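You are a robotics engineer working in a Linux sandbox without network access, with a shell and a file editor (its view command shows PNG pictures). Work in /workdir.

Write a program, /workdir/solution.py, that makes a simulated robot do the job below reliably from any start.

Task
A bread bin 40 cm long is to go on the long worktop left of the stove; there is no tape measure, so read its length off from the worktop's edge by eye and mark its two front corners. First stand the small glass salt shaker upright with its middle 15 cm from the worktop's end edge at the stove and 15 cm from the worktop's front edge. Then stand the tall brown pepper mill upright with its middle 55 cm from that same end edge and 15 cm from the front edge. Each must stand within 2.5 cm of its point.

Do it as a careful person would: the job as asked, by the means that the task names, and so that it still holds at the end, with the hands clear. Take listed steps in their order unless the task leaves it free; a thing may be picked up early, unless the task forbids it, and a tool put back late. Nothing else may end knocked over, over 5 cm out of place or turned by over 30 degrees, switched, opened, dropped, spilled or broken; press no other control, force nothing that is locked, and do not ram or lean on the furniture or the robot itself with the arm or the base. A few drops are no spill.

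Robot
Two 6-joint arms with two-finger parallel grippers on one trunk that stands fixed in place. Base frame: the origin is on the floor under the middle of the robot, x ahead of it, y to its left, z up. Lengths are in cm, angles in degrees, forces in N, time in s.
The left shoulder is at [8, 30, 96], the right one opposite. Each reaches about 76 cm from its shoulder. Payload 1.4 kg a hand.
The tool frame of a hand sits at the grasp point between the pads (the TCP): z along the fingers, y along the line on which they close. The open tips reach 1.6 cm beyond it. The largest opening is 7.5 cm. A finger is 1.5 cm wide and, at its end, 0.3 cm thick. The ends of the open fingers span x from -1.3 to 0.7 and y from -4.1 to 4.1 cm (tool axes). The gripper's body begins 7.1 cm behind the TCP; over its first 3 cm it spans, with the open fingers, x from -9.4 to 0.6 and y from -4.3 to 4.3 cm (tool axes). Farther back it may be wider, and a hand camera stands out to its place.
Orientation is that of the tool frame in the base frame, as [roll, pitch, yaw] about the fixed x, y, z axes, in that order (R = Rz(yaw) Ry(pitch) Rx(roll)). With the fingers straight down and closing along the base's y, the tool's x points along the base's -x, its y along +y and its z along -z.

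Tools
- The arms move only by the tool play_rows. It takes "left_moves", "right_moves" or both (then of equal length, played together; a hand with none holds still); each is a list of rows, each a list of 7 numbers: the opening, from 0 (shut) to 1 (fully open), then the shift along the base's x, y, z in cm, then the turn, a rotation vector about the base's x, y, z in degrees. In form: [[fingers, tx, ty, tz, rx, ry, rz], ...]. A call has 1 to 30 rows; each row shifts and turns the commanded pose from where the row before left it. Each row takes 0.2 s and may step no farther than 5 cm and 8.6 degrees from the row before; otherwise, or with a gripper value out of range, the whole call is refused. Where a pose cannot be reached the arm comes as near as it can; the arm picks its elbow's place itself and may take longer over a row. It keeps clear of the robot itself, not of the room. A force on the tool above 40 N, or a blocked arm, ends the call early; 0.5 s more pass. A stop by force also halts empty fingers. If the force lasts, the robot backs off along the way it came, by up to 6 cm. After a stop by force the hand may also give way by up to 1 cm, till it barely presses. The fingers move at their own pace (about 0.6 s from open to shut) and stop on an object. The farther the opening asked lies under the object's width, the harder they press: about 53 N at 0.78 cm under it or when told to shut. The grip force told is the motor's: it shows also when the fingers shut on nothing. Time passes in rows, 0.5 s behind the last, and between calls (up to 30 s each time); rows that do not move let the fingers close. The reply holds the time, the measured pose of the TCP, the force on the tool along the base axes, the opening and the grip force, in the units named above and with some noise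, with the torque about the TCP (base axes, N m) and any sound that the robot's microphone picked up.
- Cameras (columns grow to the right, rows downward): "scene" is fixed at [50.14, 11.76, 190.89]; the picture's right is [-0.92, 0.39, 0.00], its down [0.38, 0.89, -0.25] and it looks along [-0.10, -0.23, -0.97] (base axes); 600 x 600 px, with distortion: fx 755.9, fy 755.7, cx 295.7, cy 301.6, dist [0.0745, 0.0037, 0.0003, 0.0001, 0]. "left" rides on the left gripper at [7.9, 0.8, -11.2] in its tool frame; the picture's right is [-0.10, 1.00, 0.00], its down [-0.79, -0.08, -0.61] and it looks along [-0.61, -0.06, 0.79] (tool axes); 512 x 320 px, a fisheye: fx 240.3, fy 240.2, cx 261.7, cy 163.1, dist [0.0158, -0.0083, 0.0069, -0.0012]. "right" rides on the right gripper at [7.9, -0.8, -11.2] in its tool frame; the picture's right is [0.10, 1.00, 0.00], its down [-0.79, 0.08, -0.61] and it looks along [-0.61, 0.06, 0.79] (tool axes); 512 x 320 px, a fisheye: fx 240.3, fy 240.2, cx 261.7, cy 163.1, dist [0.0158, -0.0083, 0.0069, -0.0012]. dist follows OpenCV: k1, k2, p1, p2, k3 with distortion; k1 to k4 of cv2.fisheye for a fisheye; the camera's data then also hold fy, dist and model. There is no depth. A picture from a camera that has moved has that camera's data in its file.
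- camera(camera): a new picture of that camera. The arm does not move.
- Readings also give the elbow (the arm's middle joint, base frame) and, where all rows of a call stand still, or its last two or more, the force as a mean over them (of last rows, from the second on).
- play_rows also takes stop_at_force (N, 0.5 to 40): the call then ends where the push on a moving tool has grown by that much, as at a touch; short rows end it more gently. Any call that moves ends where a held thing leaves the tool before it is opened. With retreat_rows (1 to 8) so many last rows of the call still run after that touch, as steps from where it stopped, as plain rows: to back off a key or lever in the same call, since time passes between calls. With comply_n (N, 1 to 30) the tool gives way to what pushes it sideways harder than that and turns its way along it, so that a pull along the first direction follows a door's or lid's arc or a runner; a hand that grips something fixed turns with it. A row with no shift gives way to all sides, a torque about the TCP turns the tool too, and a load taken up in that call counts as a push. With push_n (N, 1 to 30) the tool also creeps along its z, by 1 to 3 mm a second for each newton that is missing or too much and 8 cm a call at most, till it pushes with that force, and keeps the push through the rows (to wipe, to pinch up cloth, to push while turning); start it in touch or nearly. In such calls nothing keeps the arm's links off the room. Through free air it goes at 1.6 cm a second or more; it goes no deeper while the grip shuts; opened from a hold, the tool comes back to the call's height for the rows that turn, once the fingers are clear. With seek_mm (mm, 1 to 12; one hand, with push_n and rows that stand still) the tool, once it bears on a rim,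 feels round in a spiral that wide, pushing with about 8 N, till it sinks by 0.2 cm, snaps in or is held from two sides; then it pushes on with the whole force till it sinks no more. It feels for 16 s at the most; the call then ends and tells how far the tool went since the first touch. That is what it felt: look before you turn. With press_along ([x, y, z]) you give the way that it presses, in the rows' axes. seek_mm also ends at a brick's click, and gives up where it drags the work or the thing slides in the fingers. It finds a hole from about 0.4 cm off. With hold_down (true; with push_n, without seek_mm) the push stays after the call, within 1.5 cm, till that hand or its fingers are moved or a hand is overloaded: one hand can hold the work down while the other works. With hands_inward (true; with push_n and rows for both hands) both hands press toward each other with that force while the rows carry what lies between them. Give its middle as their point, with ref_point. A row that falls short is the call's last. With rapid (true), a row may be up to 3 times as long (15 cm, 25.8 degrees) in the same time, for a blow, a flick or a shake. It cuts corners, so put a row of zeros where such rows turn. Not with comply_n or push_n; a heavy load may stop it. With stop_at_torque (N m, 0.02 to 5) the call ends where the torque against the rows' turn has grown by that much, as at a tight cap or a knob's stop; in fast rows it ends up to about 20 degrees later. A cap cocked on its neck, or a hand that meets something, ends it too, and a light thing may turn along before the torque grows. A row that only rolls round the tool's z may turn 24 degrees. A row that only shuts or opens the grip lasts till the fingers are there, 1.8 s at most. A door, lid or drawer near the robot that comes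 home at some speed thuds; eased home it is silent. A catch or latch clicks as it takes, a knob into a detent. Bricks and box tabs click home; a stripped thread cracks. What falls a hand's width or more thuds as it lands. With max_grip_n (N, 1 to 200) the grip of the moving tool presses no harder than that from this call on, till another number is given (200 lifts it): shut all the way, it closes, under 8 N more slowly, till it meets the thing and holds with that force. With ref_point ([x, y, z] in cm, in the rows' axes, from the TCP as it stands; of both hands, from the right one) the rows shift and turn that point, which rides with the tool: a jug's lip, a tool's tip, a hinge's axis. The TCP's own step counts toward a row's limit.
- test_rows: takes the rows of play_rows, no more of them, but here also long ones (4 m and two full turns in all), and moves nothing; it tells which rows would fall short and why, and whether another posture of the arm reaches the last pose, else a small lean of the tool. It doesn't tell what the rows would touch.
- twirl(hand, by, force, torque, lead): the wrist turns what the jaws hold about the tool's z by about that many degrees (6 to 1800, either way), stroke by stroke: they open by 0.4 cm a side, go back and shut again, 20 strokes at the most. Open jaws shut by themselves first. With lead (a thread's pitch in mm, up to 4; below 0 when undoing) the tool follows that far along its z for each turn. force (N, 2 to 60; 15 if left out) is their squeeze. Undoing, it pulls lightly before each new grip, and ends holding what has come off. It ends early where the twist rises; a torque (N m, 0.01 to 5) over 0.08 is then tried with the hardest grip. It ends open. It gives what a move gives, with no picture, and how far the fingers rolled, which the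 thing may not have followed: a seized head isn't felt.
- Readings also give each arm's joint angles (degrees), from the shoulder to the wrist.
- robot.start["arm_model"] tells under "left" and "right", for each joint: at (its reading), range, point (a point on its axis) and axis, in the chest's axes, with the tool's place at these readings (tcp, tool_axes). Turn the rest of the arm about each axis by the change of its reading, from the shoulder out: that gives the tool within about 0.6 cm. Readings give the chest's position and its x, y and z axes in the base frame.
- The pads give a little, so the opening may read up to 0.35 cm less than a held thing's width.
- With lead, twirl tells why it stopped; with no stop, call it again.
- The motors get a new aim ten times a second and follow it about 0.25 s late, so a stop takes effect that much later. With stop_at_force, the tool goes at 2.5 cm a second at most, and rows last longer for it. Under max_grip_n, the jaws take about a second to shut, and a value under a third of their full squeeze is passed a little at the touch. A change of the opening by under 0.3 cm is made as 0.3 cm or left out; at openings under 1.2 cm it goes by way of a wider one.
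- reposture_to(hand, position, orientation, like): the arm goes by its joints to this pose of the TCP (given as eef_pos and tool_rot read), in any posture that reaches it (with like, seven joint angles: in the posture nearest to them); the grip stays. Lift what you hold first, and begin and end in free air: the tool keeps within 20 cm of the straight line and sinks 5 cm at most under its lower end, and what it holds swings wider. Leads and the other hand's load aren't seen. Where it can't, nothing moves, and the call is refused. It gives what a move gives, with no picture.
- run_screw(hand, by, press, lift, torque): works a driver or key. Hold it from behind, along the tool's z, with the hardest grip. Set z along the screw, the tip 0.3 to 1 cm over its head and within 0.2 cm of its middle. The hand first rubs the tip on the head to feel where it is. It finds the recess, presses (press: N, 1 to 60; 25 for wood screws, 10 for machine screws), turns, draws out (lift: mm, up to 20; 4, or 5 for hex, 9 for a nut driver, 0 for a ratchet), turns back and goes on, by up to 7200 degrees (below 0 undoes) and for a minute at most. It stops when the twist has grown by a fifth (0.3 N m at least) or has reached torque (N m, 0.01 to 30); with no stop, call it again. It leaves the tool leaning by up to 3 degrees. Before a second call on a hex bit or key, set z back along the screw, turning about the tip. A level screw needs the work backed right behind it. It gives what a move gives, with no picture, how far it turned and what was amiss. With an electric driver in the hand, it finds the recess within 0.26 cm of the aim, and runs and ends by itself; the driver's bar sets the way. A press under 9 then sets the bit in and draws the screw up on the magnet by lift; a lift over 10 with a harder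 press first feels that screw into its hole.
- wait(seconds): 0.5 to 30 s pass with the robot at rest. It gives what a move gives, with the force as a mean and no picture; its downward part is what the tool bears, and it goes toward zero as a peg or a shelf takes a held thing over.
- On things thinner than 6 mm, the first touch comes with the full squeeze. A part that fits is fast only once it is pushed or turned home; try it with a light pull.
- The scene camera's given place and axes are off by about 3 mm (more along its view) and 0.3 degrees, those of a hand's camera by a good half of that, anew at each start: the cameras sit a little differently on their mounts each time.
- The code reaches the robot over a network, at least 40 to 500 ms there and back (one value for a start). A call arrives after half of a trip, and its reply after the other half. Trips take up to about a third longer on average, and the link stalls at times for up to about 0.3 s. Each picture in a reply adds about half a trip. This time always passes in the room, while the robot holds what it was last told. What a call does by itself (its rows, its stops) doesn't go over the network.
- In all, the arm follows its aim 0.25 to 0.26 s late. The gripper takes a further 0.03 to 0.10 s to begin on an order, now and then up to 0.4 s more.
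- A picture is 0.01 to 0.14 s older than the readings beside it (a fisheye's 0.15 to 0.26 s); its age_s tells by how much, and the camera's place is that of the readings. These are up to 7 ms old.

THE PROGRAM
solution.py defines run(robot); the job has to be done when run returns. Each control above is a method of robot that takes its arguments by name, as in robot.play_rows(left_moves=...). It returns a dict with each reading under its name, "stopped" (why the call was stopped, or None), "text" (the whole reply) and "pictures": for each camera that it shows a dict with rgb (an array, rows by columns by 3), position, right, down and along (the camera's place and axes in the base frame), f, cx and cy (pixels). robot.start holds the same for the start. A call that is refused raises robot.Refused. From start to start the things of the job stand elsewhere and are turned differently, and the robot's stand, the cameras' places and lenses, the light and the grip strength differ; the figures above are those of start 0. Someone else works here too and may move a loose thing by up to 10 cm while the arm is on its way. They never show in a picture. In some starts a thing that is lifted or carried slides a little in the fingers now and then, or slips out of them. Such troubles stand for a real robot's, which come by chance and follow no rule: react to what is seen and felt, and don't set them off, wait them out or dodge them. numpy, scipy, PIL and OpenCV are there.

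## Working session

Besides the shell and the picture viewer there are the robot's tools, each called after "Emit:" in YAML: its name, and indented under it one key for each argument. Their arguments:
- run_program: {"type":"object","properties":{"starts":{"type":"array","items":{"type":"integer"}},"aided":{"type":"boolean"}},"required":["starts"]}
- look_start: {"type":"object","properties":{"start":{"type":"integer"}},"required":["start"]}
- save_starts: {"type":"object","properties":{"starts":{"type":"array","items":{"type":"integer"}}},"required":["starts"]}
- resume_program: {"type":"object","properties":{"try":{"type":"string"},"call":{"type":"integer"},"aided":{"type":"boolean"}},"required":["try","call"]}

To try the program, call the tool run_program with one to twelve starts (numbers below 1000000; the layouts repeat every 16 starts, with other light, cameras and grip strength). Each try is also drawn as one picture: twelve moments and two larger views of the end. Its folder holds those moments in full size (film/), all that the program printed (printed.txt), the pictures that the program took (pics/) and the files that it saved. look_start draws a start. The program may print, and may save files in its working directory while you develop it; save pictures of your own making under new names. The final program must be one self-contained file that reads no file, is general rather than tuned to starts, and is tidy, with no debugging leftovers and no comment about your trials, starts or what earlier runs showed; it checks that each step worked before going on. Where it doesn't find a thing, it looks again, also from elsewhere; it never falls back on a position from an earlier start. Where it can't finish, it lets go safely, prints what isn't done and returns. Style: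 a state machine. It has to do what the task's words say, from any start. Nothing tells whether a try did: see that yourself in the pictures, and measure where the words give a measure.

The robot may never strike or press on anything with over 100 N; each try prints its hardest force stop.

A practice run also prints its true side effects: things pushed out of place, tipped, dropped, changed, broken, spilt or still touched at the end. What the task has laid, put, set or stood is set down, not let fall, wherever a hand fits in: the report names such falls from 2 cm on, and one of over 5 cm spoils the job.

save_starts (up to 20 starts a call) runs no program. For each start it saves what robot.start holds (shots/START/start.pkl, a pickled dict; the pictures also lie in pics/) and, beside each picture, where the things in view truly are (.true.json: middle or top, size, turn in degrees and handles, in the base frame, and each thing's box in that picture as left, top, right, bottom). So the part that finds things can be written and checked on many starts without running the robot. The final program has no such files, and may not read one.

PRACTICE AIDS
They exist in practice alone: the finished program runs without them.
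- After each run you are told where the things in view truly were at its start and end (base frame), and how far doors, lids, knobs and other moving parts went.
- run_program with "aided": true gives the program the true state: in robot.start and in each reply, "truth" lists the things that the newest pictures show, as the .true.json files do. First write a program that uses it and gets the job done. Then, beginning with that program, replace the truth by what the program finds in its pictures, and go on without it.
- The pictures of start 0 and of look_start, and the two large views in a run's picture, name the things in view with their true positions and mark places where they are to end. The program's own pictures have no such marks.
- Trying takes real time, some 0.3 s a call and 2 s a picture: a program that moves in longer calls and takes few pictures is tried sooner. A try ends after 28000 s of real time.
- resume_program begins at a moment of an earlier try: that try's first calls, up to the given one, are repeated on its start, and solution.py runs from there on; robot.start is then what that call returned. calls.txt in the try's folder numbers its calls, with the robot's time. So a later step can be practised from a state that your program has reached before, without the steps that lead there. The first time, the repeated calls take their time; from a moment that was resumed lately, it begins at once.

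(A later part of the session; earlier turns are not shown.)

Emit:
run_program:
  starts: [5008,5009,5010,5011,5012,5013,5014,5015,5016,5017,5018,5019]

```text
start 5008: the program ran to its end; ended at 141 s after 118 calls; force stops 0; side effects: none; picture: runs/030_start5008/film.png
truly, at the start (base frame, cm): salt shaker middle [54.7, -0.2, 95.8], turned 176.0 degrees; worktop top [77.0, 26.6, 91.4], turned -90.0 degrees; pepper mill middle [63.3, 8.3, 100.4], turned -48.0 degrees; back left burner knob middle [40.3, -51.5, 83.8], turned to 0.0 degrees (shut 0.0, open 165.0); front left burner knob middle [40.3, -61.5, 83.8], turned to 0.0 degrees (shut 0.0, open 165.0); burner grate middle [57.2, -60.0, 92.2], turned -90.0 degrees; right base cupboard door middle [45.9, 37.1, 51.5], turned to 0.0 degrees (shut 0.0, open 108.0); frying pan middle [52.9, -69.2, 97.8], turned -118.0 degrees; garlic dish middle [74.5, -30.0, 93.7], turned -90.0 degrees; top drawer middle [70.2, -12.9, 78.5], slid to 0.0 (shut 0.0, open 57.5)
truly, at the end (base frame, cm): salt shaker middle [55.6, -29.3, 95.8], turned 150.0 degrees; worktop top [77.0, 26.6, 91.4], turned -90.0 degrees; pepper mill middle [54.8, 11.5, 100.4], turned -45.0 degrees; back left burner knob middle [40.3, -51.5, 83.8], turned to 0.0 degrees (shut 0.0, open 165.0); front left burner knob middle [40.3, -61.5, 83.8], turned to 0.0 degrees (shut 0.0, open 165.0)
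truly, parts that move: back left burner knob turns from 0 (shut) to 165 (open) degrees: 0 at the start, 0 to 0 on the way, 0 at the end; front left burner knob turns from 0 (shut) to 165 (open) degrees: 0 at the start, 0 to 0 on the way, 0 at the end; right base cupboard door turns from 0 (shut) to 108 (open) degrees: 0 at the start, 0 to 0 on the way, 0 at the end; top drawer slides from 0 (shut) to 575 (open) mm: 0 at the start, 0 to 0 on the way, 0 at the end; second drawer slides from 0 (shut) to 575 (open) mm: 0 at the start, 0 to 0 on the way, 0 at the end
Going for the salt shaker, 28.6 cm from its point.
The salt shaker has slid in the fingers.
Going for the salt shaker, 20.8 cm from its point.
Going for the pepper mill, 9.0 cm from its point.
Done: the salt shaker stands 1.2 cm from its point.
Done: the pepper mill stands 0.2 cm from its point.

start 5009: the program ran to its end; ended at 98 s after 82 calls; force stops 0; side effects: none; picture: runs/030_start5009/film.png
truly, at the start (base frame, cm): salt shaker middle [56.9, -1.8, 95.8], turned 58.0 degrees; worktop top [72.0, 31.6, 91.4], turned -90.0 degrees; pepper mill middle [50.1, 9.8, 100.4], turned 107.0 degrees; back left burner knob middle [35.3, -46.5, 83.8], turned to 0.0 degrees (shut 0.0, open 165.0); front left burner knob middle [35.3, -56.5, 83.8], turned to 0.0 degrees (shut 0.0, open 165.0); burner grate middle [52.2, -55.0, 92.2], turned -90.0 degrees; frying pan middle [47.9, -64.2, 97.8], turned -118.0 degrees; wooden spoon middle [50.2, -68.1, 98.5], turned -123.0 degrees; right base cupboard door middle [40.9, 42.1, 51.5], turned to 0.0 degrees (shut 0.0, open 108.0); oven knob middle [35.3, -76.7, 83.8], turned to 0.0 degrees (shut 0.0, open 265.0); garlic dish middle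 [69.5, -25.0, 93.7], turned -90.0 degrees
truly, at the end (base frame, cm): salt shaker middle [50.5, -23.5, 95.8], turned 41.0 degrees; worktop top [72.0, 31.6, 91.4], turned -90.0 degrees; pepper mill middle [50.0, 16.4, 100.4], turned 115.0 degrees; back left burner knob middle [35.3, -46.5, 83.8], turned to 0.0 degrees (shut 0.0, open 165.0); front left burner knob middle [35.3, -56.5, 83.8], turned to 0.0 degrees (shut 0.0, open 165.0); frying pan middle [47.9, -64.2, 97.8], turned -118.0 degrees; burner grate middle [52.2, -55.0, 92.2], turned -90.0 degrees; wooden spoon middle [50.2, -68.1, 98.5], turned -123.0 degrees
truly, parts that move: back left burner knob turns from 0 (shut) to 165 (open) degrees: 0 at the start, 0 to 0 on the way, 0 at the end; front left burner knob turns from 0 (shut) to 165 (open) degrees: 0 at the start, 0 to 0 on the way, 0 at the end; right base cupboard door turns from 0 (shut) to 108 (open) degrees: 0 at the start, 0 to 0 on the way, 0 at the end; oven knob turns from 0 (shut) to 265 (open) degrees: 0 at the start, 0 to 0 on the way, 0 at the end; top drawer slides from 0 (shut) to 575 (open) mm: 0 at the start, 0 to 0 on the way, 0 at the end; second drawer slides from 0 (shut) to 575 (open) mm: 0 at the start, 0 to 0 on the way, 0 at the end; timer dial turns from 0 (shut) to 355 (open) degrees: 0 at the start, 0 to 0 on the way, 0 at the end
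Going for the salt shaker, 22.4 cm from its point.
Going for the pepper mill, 7.1 cm from its point.
Done: the salt shaker stands 0.2 cm from its point.
Done: the pepper mill stands 0.5 cm from its point.

start 5010: the program ran to its end; ended at 113 s after 92 calls; force stops 0; side effects: none; picture: runs/030_start5010/film.png
truly, at the start (base frame, cm): salt shaker middle [46.7, -9.6, 95.8], turned -171.0 degrees; pepper mill middle [46.4, 10.8, 100.4], turned 6.0 degrees; back left burner knob middle [35.3, -41.5, 83.8], turned to 0.0 degrees (shut 0.0, open 165.0); front left burner knob middle [35.3, -51.5, 83.8], turned to 0.0 degrees (shut 0.0, open 165.0); burner grate middle [52.2, -50.0, 92.2], turned -90.0 degrees; frying pan middle [47.9, -59.2, 97.8], turned -118.0 degrees; wooden spoon middle [50.2, -63.1, 98.5], turned -123.0 degrees; oven knob middle [35.3, -71.7, 83.8], turned to 0.0 degrees (shut 0.0, open 265.0); right base cupboard door middle [40.9, 47.1, 51.5], turned to 0.0 degrees (shut 0.0, open 108.0); garlic dish middle [69.5, -20.0, 93.7], turned -90.0 degrees
truly, at the end (base frame, cm): salt shaker middle [49.9, -18.3, 95.8], turned 177.0 degrees; worktop top [72.0, 36.6, 91.4], turned -90.0 degrees; pepper mill middle [50.1, 21.7, 100.4], turned 22.0 degrees; back left burner knob middle [35.3, -41.5, 83.8], turned to 0.0 degrees (shut 0.0, open 165.0); front left burner knob middle [35.3, -51.5, 83.8], turned to 0.0 degrees (shut 0.0, open 165.0); frying pan middle [47.9, -59.2, 97.8], turned -118.0 degrees; burner grate middle [52.2, -50.0, 92.2], turned -90.0 degrees; wooden spoon middle [50.2, -63.1, 98.5], turned -123.0 degrees
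truly, parts that move: back left burner knob turns from 0 (shut) to 165 (open) degrees: 0 at the start, 0 to 0 on the way, 0 at the end; front left burner knob turns from 0 (shut) to 165 (open) degrees: 0 at the start, 0 to 0 on the way, 0 at the end; oven knob turns from 0 (shut) to 265 (open) degrees: 0 at the start, 0 to 0 on the way, 0 at the end; right base cupboard door turns from 0 (shut) to 108 (open) degrees: 0 at the start, 0 to 0 on the way, 0 at the end; top drawer slides from 0 (shut) to 575 (open) mm: 0 at the start, 0 to 0 on the way, 0 at the end; second drawer slides from 0 (shut) to 575 (open) mm: 0 at the start, 0 to 0 on the way, 0 at the end
Going for the salt shaker, 9.5 cm from its point.
Going for the pepper mill, 11.6 cm from its point.
Done: the salt shaker stands 0.4 cm from its point.
Done: the pepper mill stands 0.2 cm from its point.

start 5011: the program ran to its end; ended at 107 s after 87 calls; force stops 0; side effects: none; picture: runs/030_start5011/film.png
truly, at the start (base frame, cm): salt shaker middle [71.3, -9.3, 95.8], turned 0.0 degrees; worktop top [77.0, 26.6, 91.4], turned -90.0 degrees; pepper mill middle [62.8, 14.2, 100.4], turned -40.0 degrees; back left burner knob middle [40.3, -51.5, 83.8], turned to 0.0 degrees (shut 0.0, open 165.0); front left burner knob middle [40.3, -61.5, 83.8], turned to 0.0 degrees (shut 0.0, open 165.0); burner grate middle [57.2, -60.0, 92.2], turned -90.0 degrees; right base cupboard door middle [45.9, 37.1, 51.5], turned to 0.0 degrees (shut 0.0, open 108.0); frying pan middle [52.9, -69.2, 97.8], turned -118.0 degrees; garlic dish middle [74.5, -30.0, 93.7], turned -90.0 degrees; top drawer middle [70.2, -12.9, 78.5], slid to 0.0 (shut 0.0, open 57.5); chilli dish middle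 [73.5, -18.0, 93.7], turned -90.0 degrees
truly, at the end (base frame, cm): salt shaker middle [55.3, -27.6, 95.8], turned -22.0 degrees; worktop top [77.0, 26.6, 91.4], turned -90.0 degrees; pepper mill middle [55.6, 12.6, 100.4], turned -45.0 degrees; back left burner knob middle [40.3, -51.5, 83.8], turned to 0.0 degrees (shut 0.0, open 165.0)
truly, parts that move: back left burner knob turns from 0 (shut) to 165 (open) degrees: 0 at the start, 0 to 0 on the way, 0 at the end; front left burner knob turns from 0 (shut) to 165 (open) degrees: 0 at the start, 0 to 0 on the way, 0 at the end; right base cupboard door turns from 0 (shut) to 108 (open) degrees: 0 at the start, 0 to 0 on the way, 0 at the end; top drawer slides from 0 (shut) to 575 (open) mm: 0 at the start, 0 to 0 on the way, 0 at the end; second drawer slides from 0 (shut) to 575 (open) mm: 0 at the start, 0 to 0 on the way, 0 at the end; timer dial turns from 0 (shut) to 355 (open) degrees: 0 at the start, 0 to 0 on the way, 0 at the end
Going for the salt shaker, 24.8 cm from its point.
Going for the pepper mill, 7.6 cm from its point.
Done: the salt shaker stands 0.7 cm from its point.
Done: the pepper mill stands 0.4 cm from its point.

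start 5012: the program ran to its end; ended at 138 s after 117 calls; force stops 0; side effects: none; picture: runs/030_start5012/film.png
truly, at the start (base frame, cm): salt shaker middle [59.7, 0.8, 95.8], turned 19.0 degrees; worktop top [82.0, 41.7, 91.4], turned -90.0 degrees; pepper mill middle [63.9, 13.1, 100.4], turned 138.0 degrees; back left burner knob middle [45.3, -36.5, 83.8], turned to 0.0 degrees (shut 0.0, open 165.0); front left burner knob middle [45.3, -46.5, 83.8], turned to 0.0 degrees (shut 0.0, open 165.0); burner grate middle [62.2, -45.0, 92.2], turned -90.0 degrees; frying pan middle [57.9, -54.2, 97.8], turned -118.0 degrees; wooden spoon middle [60.2, -58.1, 98.5], turned -123.0 degrees; oven knob middle [45.3, -66.7, 83.8], turned to 0.0 degrees (shut 0.0, open 265.0); garlic dish middle [79.5, -15.0, 93.7], turned -90.0 degrees; right base cupboard door middle [50.9, 52.1, 51.5], turned to 0.0 degrees (shut 0.0, open 108.0); chopping board middle [84.7, 31.0, 92.0], turned -87.0 degrees
truly, at the end (base frame, cm): salt shaker middle [60.6, -12.7, 95.8], turned 7.0 degrees; worktop top [82.0, 41.7, 91.4], turned -90.0 degrees; pepper mill middle [60.3, 26.5, 100.4], turned 152.0 degrees; back left burner knob middle [45.3, -36.5, 83.8], turned to 0.0 degrees (shut 0.0, open 165.0); front left burner knob middle [45.3, -46.5, 83.8], turned to 0.0 degrees (shut 0.0, open 165.0); frying pan middle [57.9, -54.2, 97.8], turned -118.0 degrees
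truly, parts that move: back left burner knob turns from 0 (shut) to 165 (open) degrees: 0 at the start, 0 to 0 on the way, 0 at the end; front left burner knob turns from 0 (shut) to 165 (open) degrees: 0 at the start, 0 to 0 on the way, 0 at the end; oven knob turns from 0 (shut) to 265 (open) degrees: 0 at the start, 0 to 0 on the way, 0 at the end; right base cupboard door turns from 0 (shut) to 108 (open) degrees: 0 at the start, 0 to 0 on the way, 0 at the end; top drawer slides from 0 (shut) to 575 (open) mm: 0 at the start, 0 to 0 on the way, 0 at the end; second drawer slides from 0 (shut) to 575 (open) mm: 0 at the start, 0 to 0 on the way, 0 at the end
Going for the salt shaker, 13.9 cm from its point.
Going for the pepper mill, 14.5 cm from its point.
The pepper mill has slid in the fingers.
Going for the pepper mill, 10.3 cm from its point.
Done: the salt shaker stands 0.5 cm from its point.
Done: the pepper mill stands 0.6 cm from its point.

start 5013: the program ran to its end; ended at 118 s after 84 calls; force stops 0; side effects: none; picture: runs/030_start5013/film.png
truly, at the start (base frame, cm): salt shaker middle [54.0, -3.5, 95.8], turned -79.0 degrees; worktop top [67.0, 36.6, 91.4], turned -90.0 degrees; pepper mill middle [49.9, 28.6, 100.4], turned 142.0 degrees; back left burner knob middle [30.3, -41.5, 83.8], turned to 0.0 degrees (shut 0.0, open 165.0); front left burner knob middle [30.3, -51.5, 83.8], turned to 0.0 degrees (shut 0.0, open 165.0); frying pan middle [42.9, -59.2, 97.8], turned -118.0 degrees; burner grate middle [47.2, -50.0, 92.2], turned -90.0 degrees; wooden spoon middle [45.2, -63.1, 98.5], turned -123.0 degrees; oven knob middle [30.3, -71.7, 83.8], turned to 0.0 degrees (shut 0.0, open 265.0); chopping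 board middle [69.7, 26.0, 92.0], turned -87.0 degrees; lemon middle [71.0, 36.0, 95.4], turned -60.0 degrees
truly, at the end (base frame, cm): salt shaker middle [45.4, -17.9, 95.8], turned -90.0 degrees; worktop top [67.0, 36.6, 91.4], turned -90.0 degrees; pepper mill middle [45.2, 22.4, 100.4], turned 133.0 degrees; back left burner knob middle [30.3, -41.5, 83.8], turned to 0.0 degrees (shut 0.0, open 165.0); frying pan middle [42.9, -59.2, 97.8], turned -118.0 degrees; burner grate middle [47.2, -50.0, 92.2], turned -90.0 degrees; front left burner knob middle [30.3, -51.5, 83.8], turned to 0.0 degrees (shut 0.0, open 165.0); wooden spoon middle [45.2, -63.1, 98.5], turned -123.0 degrees
truly, parts that move: back left burner knob turns from 0 (shut) to 165 (open) degrees: 0 at the start, 0 to 0 on the way, 0 at the end; front left burner knob turns from 0 (shut) to 165 (open) degrees: 0 at the start, 0 to 0 on the way, 0 at the end; oven knob turns from 0 (shut) to 265 (open) degrees: 0 at the start, 0 to 0 on the way, 0 at the end; top drawer slides from 0 (shut) to 575 (open) mm: 0 at the start, 0 to 0 on the way, 0 at the end; second drawer slides from 0 (shut) to 575 (open) mm: 0 at the start, 0 to 0 on the way, 0 at the end; timer dial turns from 0 (shut) to 355 (open) degrees: 0 at the start, 0 to 0 on the way, 0 at the end
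Going for the salt shaker, 17.2 cm from its point.
Going for the pepper mill, 8.3 cm from its point.
Done: the salt shaker stands 0.6 cm from its point.
Done: the pepper mill stands 0.5 cm from its point.

start 5014: the program ran to its end; ended at 100 s after 86 calls; force stops 0; side effects: none; picture: runs/030_start5014/film.png
truly, at the start (base frame, cm): salt shaker middle [65.2, 21.0, 95.8], turned -15.0 degrees; worktop top [67.0, 56.6, 91.4], turned -90.0 degrees; pepper mill middle [50.3, 46.8, 100.4], turned -45.0 degrees; oven knob middle [30.3, -51.7, 83.8], turned to 0.0 degrees (shut 0.0, open 265.0); wooden spoon middle [45.2, -43.1, 98.5], turned -123.0 degrees; front left burner knob middle [30.3, -31.5, 83.8], turned to 0.0 degrees (shut 0.0, open 165.0); frying pan middle [42.9, -39.2, 97.8], turned -118.0 degrees; burner grate middle [47.2, -30.0, 92.2], turned -90.0 degrees; front right burner knob middle [30.3, -71.9, 83.8], turned to 0.0 degrees (shut 0.0, open 165.0); back left burner knob middle [30.3, -21.5, 83.8], turned to 0.0 degrees (shut 0.0, open 165.0); burner grate middle [47.2, -73.8, 92.2], turned -90.0 degrees; chilli dish middle [63.5, 12.0, 93.7], turned -90.0 degrees; back right burner knob middle [30.3, -81.9, 83.8], turned to 0.0 degrees (shut 0.0, open 165.0); top drawer middle [60.2, 17.1, 78.5], slid to 0.0 (shut 0.0, open 57.5); chopping board middle [69.7, 46.0, 92.0], turned -87.0 degrees
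truly, at the end (base frame, cm): salt shaker middle [45.4, 1.9, 95.8], turned -42.0 degrees; worktop top [67.0, 56.6, 91.4], turned -90.0 degrees; pepper mill middle [44.8, 42.1, 100.4], turned -48.0 degrees; wooden spoon middle [45.2, -43.1, 98.5], turned -123.0 degrees; frying pan middle [42.9, -39.2, 97.8], turned -118.0 degrees; front left burner knob middle [30.3, -31.5, 83.8], turned to 0.0 degrees (shut 0.0, open 165.0); burner grate middle [47.2, -30.0, 92.2], turned -90.0 degrees; oven knob middle [30.3, -51.7, 83.8], turned to 0.0 degrees (shut 0.0, open 265.0); back left burner knob middle [30.3, -21.5, 83.8], turned to 0.0 degrees (shut 0.0, open 165.0)
truly, parts that move: oven knob turns from 0 (shut) to 265 (open) degrees: 0 at the start, 0 to 0 on the way, 0 at the end; front left burner knob turns from 0 (shut) to 165 (open) degrees: 0 at the start, 0 to 0 on the way, 0 at the end; front right burner knob turns from 0 (shut) to 165 (open) degrees: 0 at the start, 0 to 0 on the way, 0 at the end; back left burner knob turns from 0 (shut) to 165 (open) degrees: 0 at the start, 0 to 0 on the way, 0 at the end; back right burner knob turns from 0 (shut) to 165 (open) degrees: 0 at the start, 0 to 0 on the way, 0 at the end; top drawer slides from 0 (shut) to 575 (open) mm: 0 at the start, 0 to 0 on the way, 0 at the end; timer dial turns from 0 (shut) to 355 (open) degrees: 0 at the start, 0 to 0 on the way, 0 at the end
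Going for the salt shaker, 27.8 cm from its point.
Going for the pepper mill, 7.1 cm from its point.
Done: the salt shaker stands 0.3 cm from its point.
Done: the pepper mill stands 0.4 cm from its point.

start 5015: the program ran to its end; ended at 89 s after 78 calls; force stops 0; side effects: none; picture: runs/030_start5015/film.png
truly, at the start (base frame, cm): salt shaker middle [55.6, -8.3, 95.8], turned -38.0 degrees; pepper mill middle [52.5, 20.3, 100.4], turned -125.0 degrees; back left burner knob middle [35.3, -36.5, 83.8], turned to 0.0 degrees (shut 0.0, open 165.0); front left burner knob middle [35.3, -46.5, 83.8], turned to 0.0 degrees (shut 0.0, open 165.0); burner grate middle [52.2, -45.0, 92.2], turned -90.0 degrees; frying pan middle [47.9, -54.2, 97.8], turned -118.0 degrees; oven knob middle [35.3, -66.7, 83.8], turned to 0.0 degrees (shut 0.0, open 265.0); wooden spoon middle [50.2, -58.1, 98.5], turned -123.0 degrees; right base cupboard door middle [40.9, 52.1, 51.5], turned to 0.0 degrees (shut 0.0, open 108.0)
truly, at the end (base frame, cm): salt shaker middle [49.7, -13.1, 95.8], turned -40.0 degrees; worktop top [72.0, 41.6, 91.4], turned -90.0 degrees; pepper mill middle [49.8, 26.1, 100.4], turned -118.0 degrees; back left burner knob middle [35.3, -36.5, 83.8], turned to 0.0 degrees (shut 0.0, open 165.0); front left burner knob middle [35.3, -46.5, 83.8], turned to 0.0 degrees (shut 0.0, open 165.0); frying pan middle [47.9, -54.2, 97.8], turned -118.0 degrees; burner grate middle [52.2, -45.0, 92.2], turned -90.0 degrees; wooden spoon middle [50.2, -58.1, 98.5], turned -123.0 degrees
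truly, parts that move: back left burner knob turns from 0 (shut) to 165 (open) degrees: 0 at the start, 0 to 0 on the way, 0 at the end; front left burner knob turns from 0 (shut) to 165 (open) degrees: 0 at the start, 0 to 0 on the way, 0 at the end; oven knob turns from 0 (shut) to 265 (open) degrees: 0 at the start, 0 to 0 on the way, 0 at the end; right base cupboard door turns from 0 (shut) to 108 (open) degrees: 0 at the start, 0 to 0 on the way, 0 at the end; top drawer slides from 0 (shut) to 575 (open) mm: 0 at the start, 0 to 0 on the way, 0 at the end; second drawer slides from 0 (shut) to 575 (open) mm: 0 at the start, 0 to 0 on the way, 0 at the end
Going for the salt shaker, 7.6 cm from its point.
Going for the pepper mill, 6.9 cm from its point.
Done: the salt shaker stands 0.8 cm from its point.
Done: the pepper mill stands 0.7 cm from its point.

start 5016: the program ran to its end; ended at 100 s after 83 calls; force stops 0; side effects: none; picture: runs/030_start5016/film.png
truly, at the start (base frame, cm): salt shaker middle [58.8, -7.6, 95.8], turned 150.0 degrees; worktop top [82.0, 31.6, 91.4], turned -90.0 degrees; pepper mill middle [60.4, 9.1, 100.4], turned -53.0 degrees; back left burner knob middle [45.3, -46.5, 83.8], turned to 0.0 degrees (shut 0.0, open 165.0); front left burner knob middle [45.3, -56.5, 83.8], turned to 0.0 degrees (shut 0.0, open 165.0); burner grate middle [62.2, -55.0, 92.2], turned -90.0 degrees; frying pan middle [57.9, -64.2, 97.8], turned -118.0 degrees; garlic dish middle [79.5, -25.0, 93.7], turned -90.0 degrees; right base cupboard door middle [50.9, 42.1, 51.5], turned to 0.0 degrees (shut 0.0, open 108.0); wooden spoon middle [60.2, -68.1, 98.5], turned -123.0 degrees; chilli dish middle [78.5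, -13.0, 93.7], turned -90.0 degrees; top drawer middle [75.2, -7.9, 78.5], slid to 0.0 (shut 0.0, open 57.5); chopping board middle [84.7, 21.0, 92.0], turned -87.0 degrees
truly, at the end (base frame, cm): salt shaker middle [60.8, -22.8, 95.8], turned 134.0 degrees; worktop top [82.0, 31.6, 91.4], turned -90.0 degrees; pepper mill middle [59.8, 16.0, 100.4], turned -46.0 degrees; back left burner knob middle [45.3, -46.5, 83.8], turned to 0.0 degrees (shut 0.0, open 165.0); front left burner knob middle [45.3, -56.5, 83.8], turned to 0.0 degrees (shut 0.0, open 165.0)
truly, parts that move: back left burner knob turns from 0 (shut) to 165 (open) degrees: 0 at the start, 0 to 0 on the way, 0 at the end; front left burner knob turns from 0 (shut) to 165 (open) degrees: 0 at the start, 0 to 0 on the way, 0 at the end; right base cupboard door turns from 0 (shut) to 108 (open) degrees: 0 at the start, 0 to 0 on the way, 0 at the end; top drawer slides from 0 (shut) to 575 (open) mm: 0 at the start, 0 to 0 on the way, 0 at the end; second drawer slides from 0 (shut) to 575 (open) mm: 0 at the start, 0 to 0 on the way, 0 at the end
Going for the salt shaker, 15.7 cm from its point.
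Going for the pepper mill, 7.8 cm from its point.
Done: the salt shaker stands 0.6 cm from its point.
Done: the pepper mill stands 0.8 cm from its point.

start 5017: the program ran to its end; ended at 95 s after 83 calls; force stops 0; side effects: none; picture: runs/030_start5017/film.png
truly, at the start (base frame, cm): salt shaker middle [50.2, -2.8, 95.8], turned 157.0 degrees; worktop top [72.0, 41.6, 91.4], turned -90.0 degrees; pepper mill middle [56.1, 14.3, 100.4], turned 145.0 degrees; back left burner knob middle [35.3, -36.5, 83.8], turned to 0.0 degrees (shut 0.0, open 165.0); front left burner knob middle [35.3, -46.5, 83.8], turned to 0.0 degrees (shut 0.0, open 165.0); burner grate middle [52.2, -45.0, 92.2], turned -90.0 degrees; frying pan middle [47.9, -54.2, 97.8], turned -118.0 degrees; oven knob middle [35.3, -66.7, 83.8], turned to 0.0 degrees (shut 0.0, open 265.0); wooden spoon middle [50.2, -58.1, 98.5], turned -123.0 degrees; right base cupboard door middle [40.9, 52.1, 51.5], turned to 0.0 degrees (shut 0.0, open 108.0)
truly, at the end (base frame, cm): salt shaker middle [50.2, -13.4, 95.8], turned 146.0 degrees; worktop top [72.0, 41.6, 91.4], turned -90.0 degrees; pepper mill middle [49.9, 26.3, 100.4], turned 158.0 degrees; back left burner knob middle [35.3, -36.5, 83.8], turned to 0.0 degrees (shut 0.0, open 165.0); front left burner knob middle [35.3, -46.5, 83.8], turned to 0.0 degrees (shut 0.0, open 165.0); frying pan middle [47.9, -54.2, 97.8], turned -118.0 degrees; burner grate middle [52.2, -45.0, 92.2], turned -90.0 degrees; wooden spoon middle [50.2, -58.1, 98.5], turned -123.0 degrees
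truly, parts that move: back left burner knob turns from 0 (shut) to 165 (open) degrees: 0 at the start, 0 to 0 on the way, 0 at the end; front left burner knob turns from 0 (shut) to 165 (open) degrees: 0 at the start, 0 to 0 on the way, 0 at the end; oven knob turns from 0 (shut) to 265 (open) degrees: 0 at the start, 0 to 0 on the way, 0 at the end; right base cupboard door turns from 0 (shut) to 108 (open) degrees: 0 at the start, 0 to 0 on the way, 0 at the end; top drawer slides from 0 (shut) to 575 (open) mm: 0 at the start, 0 to 0 on the way, 0 at the end; second drawer slides from 0 (shut) to 575 (open) mm: 0 at the start, 0 to 0 on the way, 0 at the end
Going for the salt shaker, 10.5 cm from its point.
Going for the pepper mill, 14.0 cm from its point.
Done: the salt shaker stands 0.1 cm from its point.
Done: the pepper mill stands 0.6 cm from its point.

start 5018: the program ran to its end; ended at 107 s after 83 calls; force stops 0; side effects: none; picture: runs/030_start5018/film.png
truly, at the start (base frame, cm): salt shaker middle [53.7, -1.9, 95.8], turned 159.0 degrees; worktop top [72.0, 41.6, 91.4], turned -90.0 degrees; pepper mill middle [53.4, 13.4, 100.4], turned 107.0 degrees; back left burner knob middle [35.3, -36.5, 83.8], turned to 0.0 degrees (shut 0.0, open 165.0); front left burner knob middle [35.3, -46.5, 83.8], turned to 0.0 degrees (shut 0.0, open 165.0); burner grate middle [52.2, -45.0, 92.2], turned -90.0 degrees; frying pan middle [47.9, -54.2, 97.8], turned -118.0 degrees; oven knob middle [35.3, -66.7, 83.8], turned to 0.0 degrees (shut 0.0, open 265.0); wooden spoon middle [50.2, -58.1, 98.5], turned -123.0 degrees; right base cupboard door middle [40.9, 52.1, 51.5], turned to 0.0 degrees (shut 0.0, open 108.0)
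truly, at the end (base frame, cm): salt shaker middle [50.8, -13.5, 95.8], turned 148.0 degrees; worktop top [72.0, 41.6, 91.4], turned -90.0 degrees; pepper mill middle [49.2, 26.3, 100.4], turned 122.0 degrees; back left burner knob middle [35.3, -36.5, 83.8], turned to 0.0 degrees (shut 0.0, open 165.0); front left burner knob middle [35.3, -46.5, 83.8], turned to 0.0 degrees (shut 0.0, open 165.0); frying pan middle [47.9, -54.2, 97.8], turned -118.0 degrees; burner grate middle [52.2, -45.0, 92.2], turned -90.0 degrees; wooden spoon middle [50.2, -58.1, 98.5], turned -123.0 degrees
truly, parts that move: back left burner knob turns from 0 (shut) to 165 (open) degrees: 0 at the start, 0 to 0 on the way, 0 at the end; front left burner knob turns from 0 (shut) to 165 (open) degrees: 0 at the start, 0 to 0 on the way, 0 at the end; oven knob turns from 0 (shut) to 265 (open) degrees: 0 at the start, 0 to 0 on the way, 0 at the end; right base cupboard door turns from 0 (shut) to 108 (open) degrees: 0 at the start, 0 to 0 on the way, 0 at the end; top drawer slides from 0 (shut) to 575 (open) mm: 0 at the start, 0 to 0 on the way, 0 at the end; second drawer slides from 0 (shut) to 575 (open) mm: 0 at the start, 0 to 0 on the way, 0 at the end
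Going for the salt shaker, 12.0 cm from its point.
Going for the pepper mill, 13.7 cm from its point.
Done: the salt shaker stands 0.7 cm from its point.
Done: the pepper mill stands 0.7 cm from its point.

start 5019: the program ran to its end; ended at 107 s after 84 calls; force stops 0; side effects: none; picture: runs/030_start5019/film.png
truly, at the start (base frame, cm): salt shaker middle [53.3, -6.5, 95.8], turned -98.0 degrees; pepper mill middle [56.6, 13.4, 100.4], turned 155.0 degrees; back left burner knob middle [35.3, -46.5, 83.8], turned to 0.0 degrees (shut 0.0, open 165.0); front left burner knob middle [35.3, -56.5, 83.8], turned to 0.0 degrees (shut 0.0, open 165.0); burner grate middle [52.2, -55.0, 92.2], turned -90.0 degrees; frying pan middle [47.9, -64.2, 97.8], turned -118.0 degrees; wooden spoon middle [50.2, -68.1, 98.5], turned -123.0 degrees; oven knob middle [35.3, -76.7, 83.8], turned to 0.0 degrees (shut 0.0, open 265.0); right base cupboard door middle [40.9, 42.1, 51.5], turned to 0.0 degrees (shut 0.0, open 108.0); garlic dish middle [69.5, -25.0, 93.7], turned -90.0 degrees; chopping board middle [74.7, 21.0, 92.0], turned -87.0 degrees
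truly, at the end (base frame, cm): salt shaker middle [50.7, -23.0, 95.8], turned -115.0 degrees; worktop top [72.0, 31.6, 91.4], turned -90.0 degrees; pepper mill middle [50.1, 17.0, 100.4], turned 157.0 degrees; back left burner knob middle [35.3, -46.5, 83.8], turned to 0.0 degrees (shut 0.0, open 165.0); front left burner knob middle [35.3, -56.5, 83.8], turned to 0.0 degrees (shut 0.0, open 165.0); frying pan middle [47.9, -64.2, 97.8], turned -118.0 degrees; burner grate middle [52.2, -55.0, 92.2], turned -90.0 degrees; wooden spoon middle [50.2, -68.1, 98.5], turned -123.0 degrees
truly, parts that move: back left burner knob turns from 0 (shut) to 165 (open) degrees: 0 at the start, 0 to 0 on the way, 0 at the end; front left burner knob turns from 0 (shut) to 165 (open) degrees: 0 at the start, 0 to 0 on the way, 0 at the end; oven knob turns from 0 (shut) to 265 (open) degrees: 0 at the start, 0 to 0 on the way, 0 at the end; right base cupboard door turns from 0 (shut) to 108 (open) degrees: 0 at the start, 0 to 0 on the way, 0 at the end; top drawer slides from 0 (shut) to 575 (open) mm: 0 at the start, 0 to 0 on the way, 0 at the end; second drawer slides from 0 (shut) to 575 (open) mm: 0 at the start, 0 to 0 on the way, 0 at the end
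Going for the salt shaker, 17.0 cm from its point.
Going for the pepper mill, 7.5 cm from its point.
Done: the salt shaker stands 0.4 cm from its point.
Done: the pepper mill stands 0.2 cm from its point.
```

Emit:
run_program:
  starts: [5020,5021,5022,5023]

```text
start 5020: the program ran to its end; ended at 286 s after 201 calls; force stops 0; side effects: none; picture: runs/031_start5020/film.png
truly, at the start (base frame, cm): salt shaker middle [44.9, -4.2, 95.8], turned 91.0 degrees; worktop top [72.0, 31.6, 91.4], turned -90.0 degrees; pepper mill middle [58.1, -1.3, 100.4], turned 157.0 degrees; back left burner knob middle [35.3, -46.5, 83.8], turned to 0.0 degrees (shut 0.0, open 165.0); front left burner knob middle [35.3, -56.5, 83.8], turned to 0.0 degrees (shut 0.0, open 165.0); burner grate middle [52.2, -55.0, 92.2], turned -90.0 degrees; frying pan middle [47.9, -64.2, 97.8], turned -118.0 degrees; wooden spoon middle [50.2, -68.1, 98.5], turned -123.0 degrees; oven knob middle [35.3, -76.7, 83.8], turned to 0.0 degrees (shut 0.0, open 265.0); right base cupboard door middle [40.9, 42.1, 51.5], turned to 0.0 degrees (shut 0.0, open 108.0); garlic dish middle [69.5, -25.0, 93.7], turned -90.0 degrees; chopping board middle [74.7, 21.0, 92.0], turned -87.0 degrees
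truly, at the end (base frame, cm): salt shaker middle [50.3, -23.8, 95.8], turned 65.0 degrees; worktop top [72.0, 31.6, 91.4], turned -90.0 degrees; pepper mill middle [50.0, 16.3, 100.4], turned 161.0 degrees; back left burner knob middle [35.3, -46.5, 83.8], turned to 0.0 degrees (shut 0.0, open 165.0); front left burner knob middle [35.3, -56.5, 83.8], turned to 0.0 degrees (shut 0.0, open 165.0); frying pan middle [47.9, -64.2, 97.8], turned -118.0 degrees; burner grate middle [52.2, -55.0, 92.2], turned -90.0 degrees; wooden spoon middle [50.2, -68.1, 98.5], turned -123.0 degrees
truly, parts that move: back left burner knob turns from 0 (shut) to 165 (open) degrees: 0 at the start, 0 to 0 on the way, 0 at the end; front left burner knob turns from 0 (shut) to 165 (open) degrees: 0 at the start, 0 to 0 on the way, 0 at the end; oven knob turns from 0 (shut) to 265 (open) degrees: 0 at the start, 0 to 0 on the way, 0 at the end; right base cupboard door turns from 0 (shut) to 108 (open) degrees: 0 at the start, 0 to 0 on the way, 0 at the end; top drawer slides from 0 (shut) to 575 (open) mm: 0 at the start, 0 to 0 on the way, 0 at the end; second drawer slides from 0 (shut) to 575 (open) mm: 0 at the start, 0 to 0 on the way, 0 at the end
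Going for the salt shaker, 19.9 cm from its point.
The salt shaker has slid in the fingers.
Going for the salt shaker, 16.6 cm from its point.
Going for the pepper mill, 19.7 cm from its point.
The pepper mill has slid in the fingers.
Going for the pepper mill, 15.6 cm from its point.
The pepper mill has slid in the fingers.
Going for the pepper mill, 15.0 cm from its point.
The pepper mill has slid in the fingers.
Going for the pepper mill, 10.7 cm from its point.
Done: the salt shaker stands 0.7 cm from its point.
Done: the pepper mill stands 0.5 cm from its point.

start 5021: the program ran to its end; ended at 93 s after 82 calls; force stops 0; side effects: none; picture: runs/031_start5021/film.png
truly, at the start (base frame, cm): salt shaker middle [53.7, -6.6, 95.8], turned 171.0 degrees; worktop top [82.0, 31.6, 91.4], turned -90.0 degrees; pepper mill middle [58.6, 9.3, 100.4], turned 155.0 degrees; back left burner knob middle [45.3, -46.5, 83.8], turned to 0.0 degrees (shut 0.0, open 165.0); front left burner knob middle [45.3, -56.5, 83.8], turned to 0.0 degrees (shut 0.0, open 165.0); burner grate middle [62.2, -55.0, 92.2], turned -90.0 degrees; frying pan middle [57.9, -64.2, 97.8], turned -118.0 degrees; garlic dish middle [79.5, -25.0, 93.7], turned -90.0 degrees; right base cupboard door middle [50.9, 42.1, 51.5], turned to 0.0 degrees (shut 0.0, open 108.0); wooden spoon middle [60.2, -68.1, 98.5], turned -123.0 degrees; chilli dish middle [78.5, -13.0, 93.7], turned -90.0 degrees; top drawer middle [75.2, -7.9, 78.5], slid to 0.0 (shut 0.0, open 57.5); chopping board middle [84.7, 21.0, 92.0], turned -87.0 degrees
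truly, at the end (base frame, cm): salt shaker middle [60.3, -22.8, 95.8], turned 152.0 degrees; worktop top [82.0, 31.6, 91.4], turned -90.0 degrees; pepper mill middle [60.1, 16.5, 100.4], turned 163.0 degrees; back left burner knob middle [45.3, -46.5, 83.8], turned to 0.0 degrees (shut 0.0, open 165.0); front left burner knob middle [45.3, -56.5, 83.8], turned to 0.0 degrees (shut 0.0, open 165.0)
truly, parts that move: back left burner knob turns from 0 (shut) to 165 (open) degrees: 0 at the start, 0 to 0 on the way, 0 at the end; front left burner knob turns from 0 (shut) to 165 (open) degrees: 0 at the start, 0 to 0 on the way, 0 at the end; right base cupboard door turns from 0 (shut) to 108 (open) degrees: 0 at the start, 0 to 0 on the way, 0 at the end; top drawer slides from 0 (shut) to 575 (open) mm: 0 at the start, 0 to 0 on the way, 0 at the end; second drawer slides from 0 (shut) to 575 (open) mm: 0 at the start, 0 to 0 on the way, 0 at the end
Going for the salt shaker, 17.7 cm from its point.
Going for the pepper mill, 7.9 cm from its point.
Done: the salt shaker stands 0.4 cm from its point.
Done: the pepper mill stands 0.6 cm from its point.

start 5022: the program ran to its end; ended at 140 s after 116 calls; force stops 0; side effects: none; picture: runs/031_start5022/film.png
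truly, at the start (base frame, cm): salt shaker middle [44.2, -2.1, 95.8], turned -93.0 degrees; pepper mill middle [51.3, 0.8, 100.4], turned -159.0 degrees; back left burner knob middle [35.3, -46.5, 83.8], turned to 0.0 degrees (shut 0.0, open 165.0); front left burner knob middle [35.3, -56.5, 83.8], turned to 0.0 degrees (shut 0.0, open 165.0); burner grate middle [52.2, -55.0, 92.2], turned -90.0 degrees; frying pan middle [47.9, -64.2, 97.8], turned -118.0 degrees; wooden spoon middle [50.2, -68.1, 98.5], turned -123.0 degrees; oven knob middle [35.3, -76.7, 83.8], turned to 0.0 degrees (shut 0.0, open 265.0); right base cupboard door middle [40.9, 42.1, 51.5], turned to 0.0 degrees (shut 0.0, open 108.0); garlic dish middle [69.5, -25.0, 93.7], turned -90.0 degrees; chopping board middle [74.7, 21.0, 92.0], turned -87.0 degrees
truly, at the end (base frame, cm): salt shaker middle [50.2, -23.7, 95.8], turned -114.0 degrees; pepper mill middle [50.0, 16.3, 100.4], turned -142.0 degrees; back left burner knob middle [35.3, -46.5, 83.8], turned to 0.0 degrees (shut 0.0, open 165.0); front left burner knob middle [35.3, -56.5, 83.8], turned to 0.0 degrees (shut 0.0, open 165.0); frying pan middle [47.9, -64.2, 97.8], turned -118.0 degrees; burner grate middle [52.2, -55.0, 92.2], turned -90.0 degrees; wooden spoon middle [50.2, -68.1, 98.5], turned -123.0 degrees
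truly, parts that move: back left burner knob turns from 0 (shut) to 165 (open) degrees: 0 at the start, 0 to 0 on the way, 0 at the end; front left burner knob turns from 0 (shut) to 165 (open) degrees: 0 at the start, 0 to 0 on the way, 0 at the end; oven knob turns from 0 (shut) to 265 (open) degrees: 0 at the start, 0 to 0 on the way, 0 at the end; right base cupboard door turns from 0 (shut) to 108 (open) degrees: 0 at the start, 0 to 0 on the way, 0 at the end; top drawer slides from 0 (shut) to 575 (open) mm: 0 at the start, 0 to 0 on the way, 0 at the end; second drawer slides from 0 (shut) to 575 (open) mm: 0 at the start, 0 to 0 on the way, 0 at the end
Going for the salt shaker, 22.1 cm from its point.
Going for the salt shaker, 1.4 cm from its point.
Going for the pepper mill, 16.0 cm from its point.
Done: the salt shaker stands 0.5 cm from its point.
Done: the pepper mill stands 0.5 cm from its point.

start 5023: the program ran to its end; ended at 100 s after 84 calls; force stops 0; side effects: none; picture: runs/031_start5023/film.png
truly, at the start (base frame, cm): salt shaker middle [51.0, -0.5, 95.8], turned 11.0 degrees; worktop top [72.0, 36.6, 91.4], turned -90.0 degrees; pepper mill middle [58.5, 21.6, 100.4], turned -90.0 degrees; back left burner knob middle [35.3, -41.5, 83.8], turned to 0.0 degrees (shut 0.0, open 165.0); front left burner knob middle [35.3, -51.5, 83.8], turned to 0.0 degrees (shut 0.0, open 165.0); burner grate middle [52.2, -50.0, 92.2], turned -90.0 degrees; frying pan middle [47.9, -59.2, 97.8], turned -118.0 degrees; wooden spoon middle [50.2, -63.1, 98.5], turned -123.0 degrees; oven knob middle [35.3, -71.7, 83.8], turned to 0.0 degrees (shut 0.0, open 265.0); right base cupboard door middle [40.9, 47.1, 51.5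], turned to 0.0 degrees (shut 0.0, open 108.0); garlic dish middle [69.5, -20.0, 93.7], turned -90.0 degrees
truly, at the end (base frame, cm): salt shaker middle [50.3, -17.8, 95.8], turned -7.0 degrees; worktop top [72.0, 36.6, 91.4], turned -90.0 degrees; pepper mill middle [49.9, 22.2, 100.4], turned -91.0 degrees; back left burner knob middle [35.3, -41.5, 83.8], turned to 0.0 degrees (shut 0.0, open 165.0); front left burner knob middle [35.3, -51.5, 83.8], turned to 0.0 degrees (shut 0.0, open 165.0); frying pan middle [47.9, -59.2, 97.8], turned -118.0 degrees; burner grate middle [52.2, -50.0, 92.2], turned -90.0 degrees; wooden spoon middle [50.2, -63.1, 98.5], turned -123.0 degrees
truly, parts that move: back left burner knob turns from 0 (shut) to 165 (open) degrees: 0 at the start, 0 to 0 on the way, 0 at the end; front left burner knob turns from 0 (shut) to 165 (open) degrees: 0 at the start, 0 to 0 on the way, 0 at the end; oven knob turns from 0 (shut) to 265 (open) degrees: 0 at the start, 0 to 0 on the way, 0 at the end; right base cupboard door turns from 0 (shut) to 108 (open) degrees: 0 at the start, 0 to 0 on the way, 0 at the end; top drawer slides from 0 (shut) to 575 (open) mm: 0 at the start, 0 to 0 on the way, 0 at the end; second drawer slides from 0 (shut) to 575 (open) mm: 0 at the start, 0 to 0 on the way, 0 at the end
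Going for the salt shaker, 17.7 cm from its point.
Going for the pepper mill, 8.5 cm from its point.
Done: the salt shaker stands 0.4 cm from its point.
Done: the pepper mill stands 0.4 cm from its point.
```

View /workdir/runs/030_start5008/film.png

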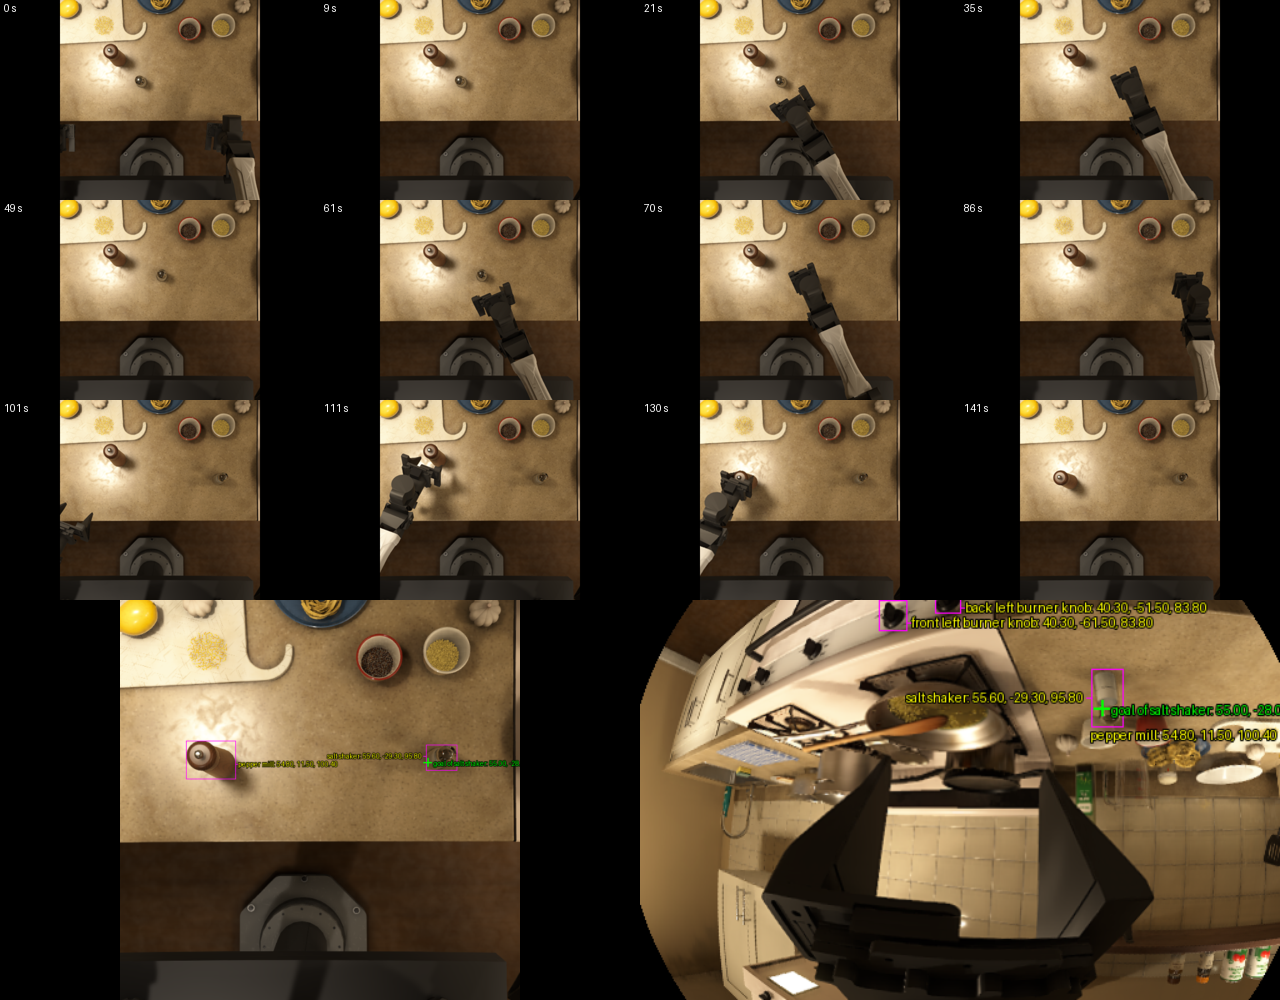

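```bash
cd /workdir && for d in runs/030_* runs/031_*; do cmp -s $d/solution.py solution.py || echo DIFF $d; echo "$d slides=$(grep -c 'has slid' $d/printed.txt) interrupted=$(grep -c interrupted $d/printed.txt) goes=$(grep -c 'Going for' $d/printed.txt) done=$(grep -c '^Done' $d/printed.txt)"; done; python3 -m py_compile solution.py && echo compiles
```

```text
runs/030_start5008 slides=1 interrupted=0 goes=3 done=2
runs/030_start5009 slides=0 interrupted=0 goes=2 done=2
runs/030_start5010 slides=0 interrupted=0 goes=2 done=2
runs/030_start5011 slides=0 interrupted=0 goes=2 done=2
runs/030_start5012 slides=1 interrupted=0 goes=3 done=2
runs/030_start5013 slides=0 interrupted=0 goes=2 done=2
runs/030_start5014 slides=0 interrupted=0 goes=2 done=2
runs/030_start5015 slides=0 interrupted=0 goes=2 done=2
runs/030_start5016 slides=0 interrupted=0 goes=2 done=2
runs/030_start5017 slides=0 interrupted=0 goes=2 done=2
runs/030_start5018 slides=0 interrupted=0 goes=2 done=2
runs/030_start5019 slides=0 interrupted=0 goes=2 done=2
runs/031_start5020 slides=4 interrupted=0 goes=6 done=2
runs/031_start5021 slides=0 interrupted=0 goes=2 done=2
runs/031_start5022 slides=0 interrupted=0 goes=3 done=2
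runs/031_start5023 slides=0 interrupted=0 goes=2 done=2
compiles
```

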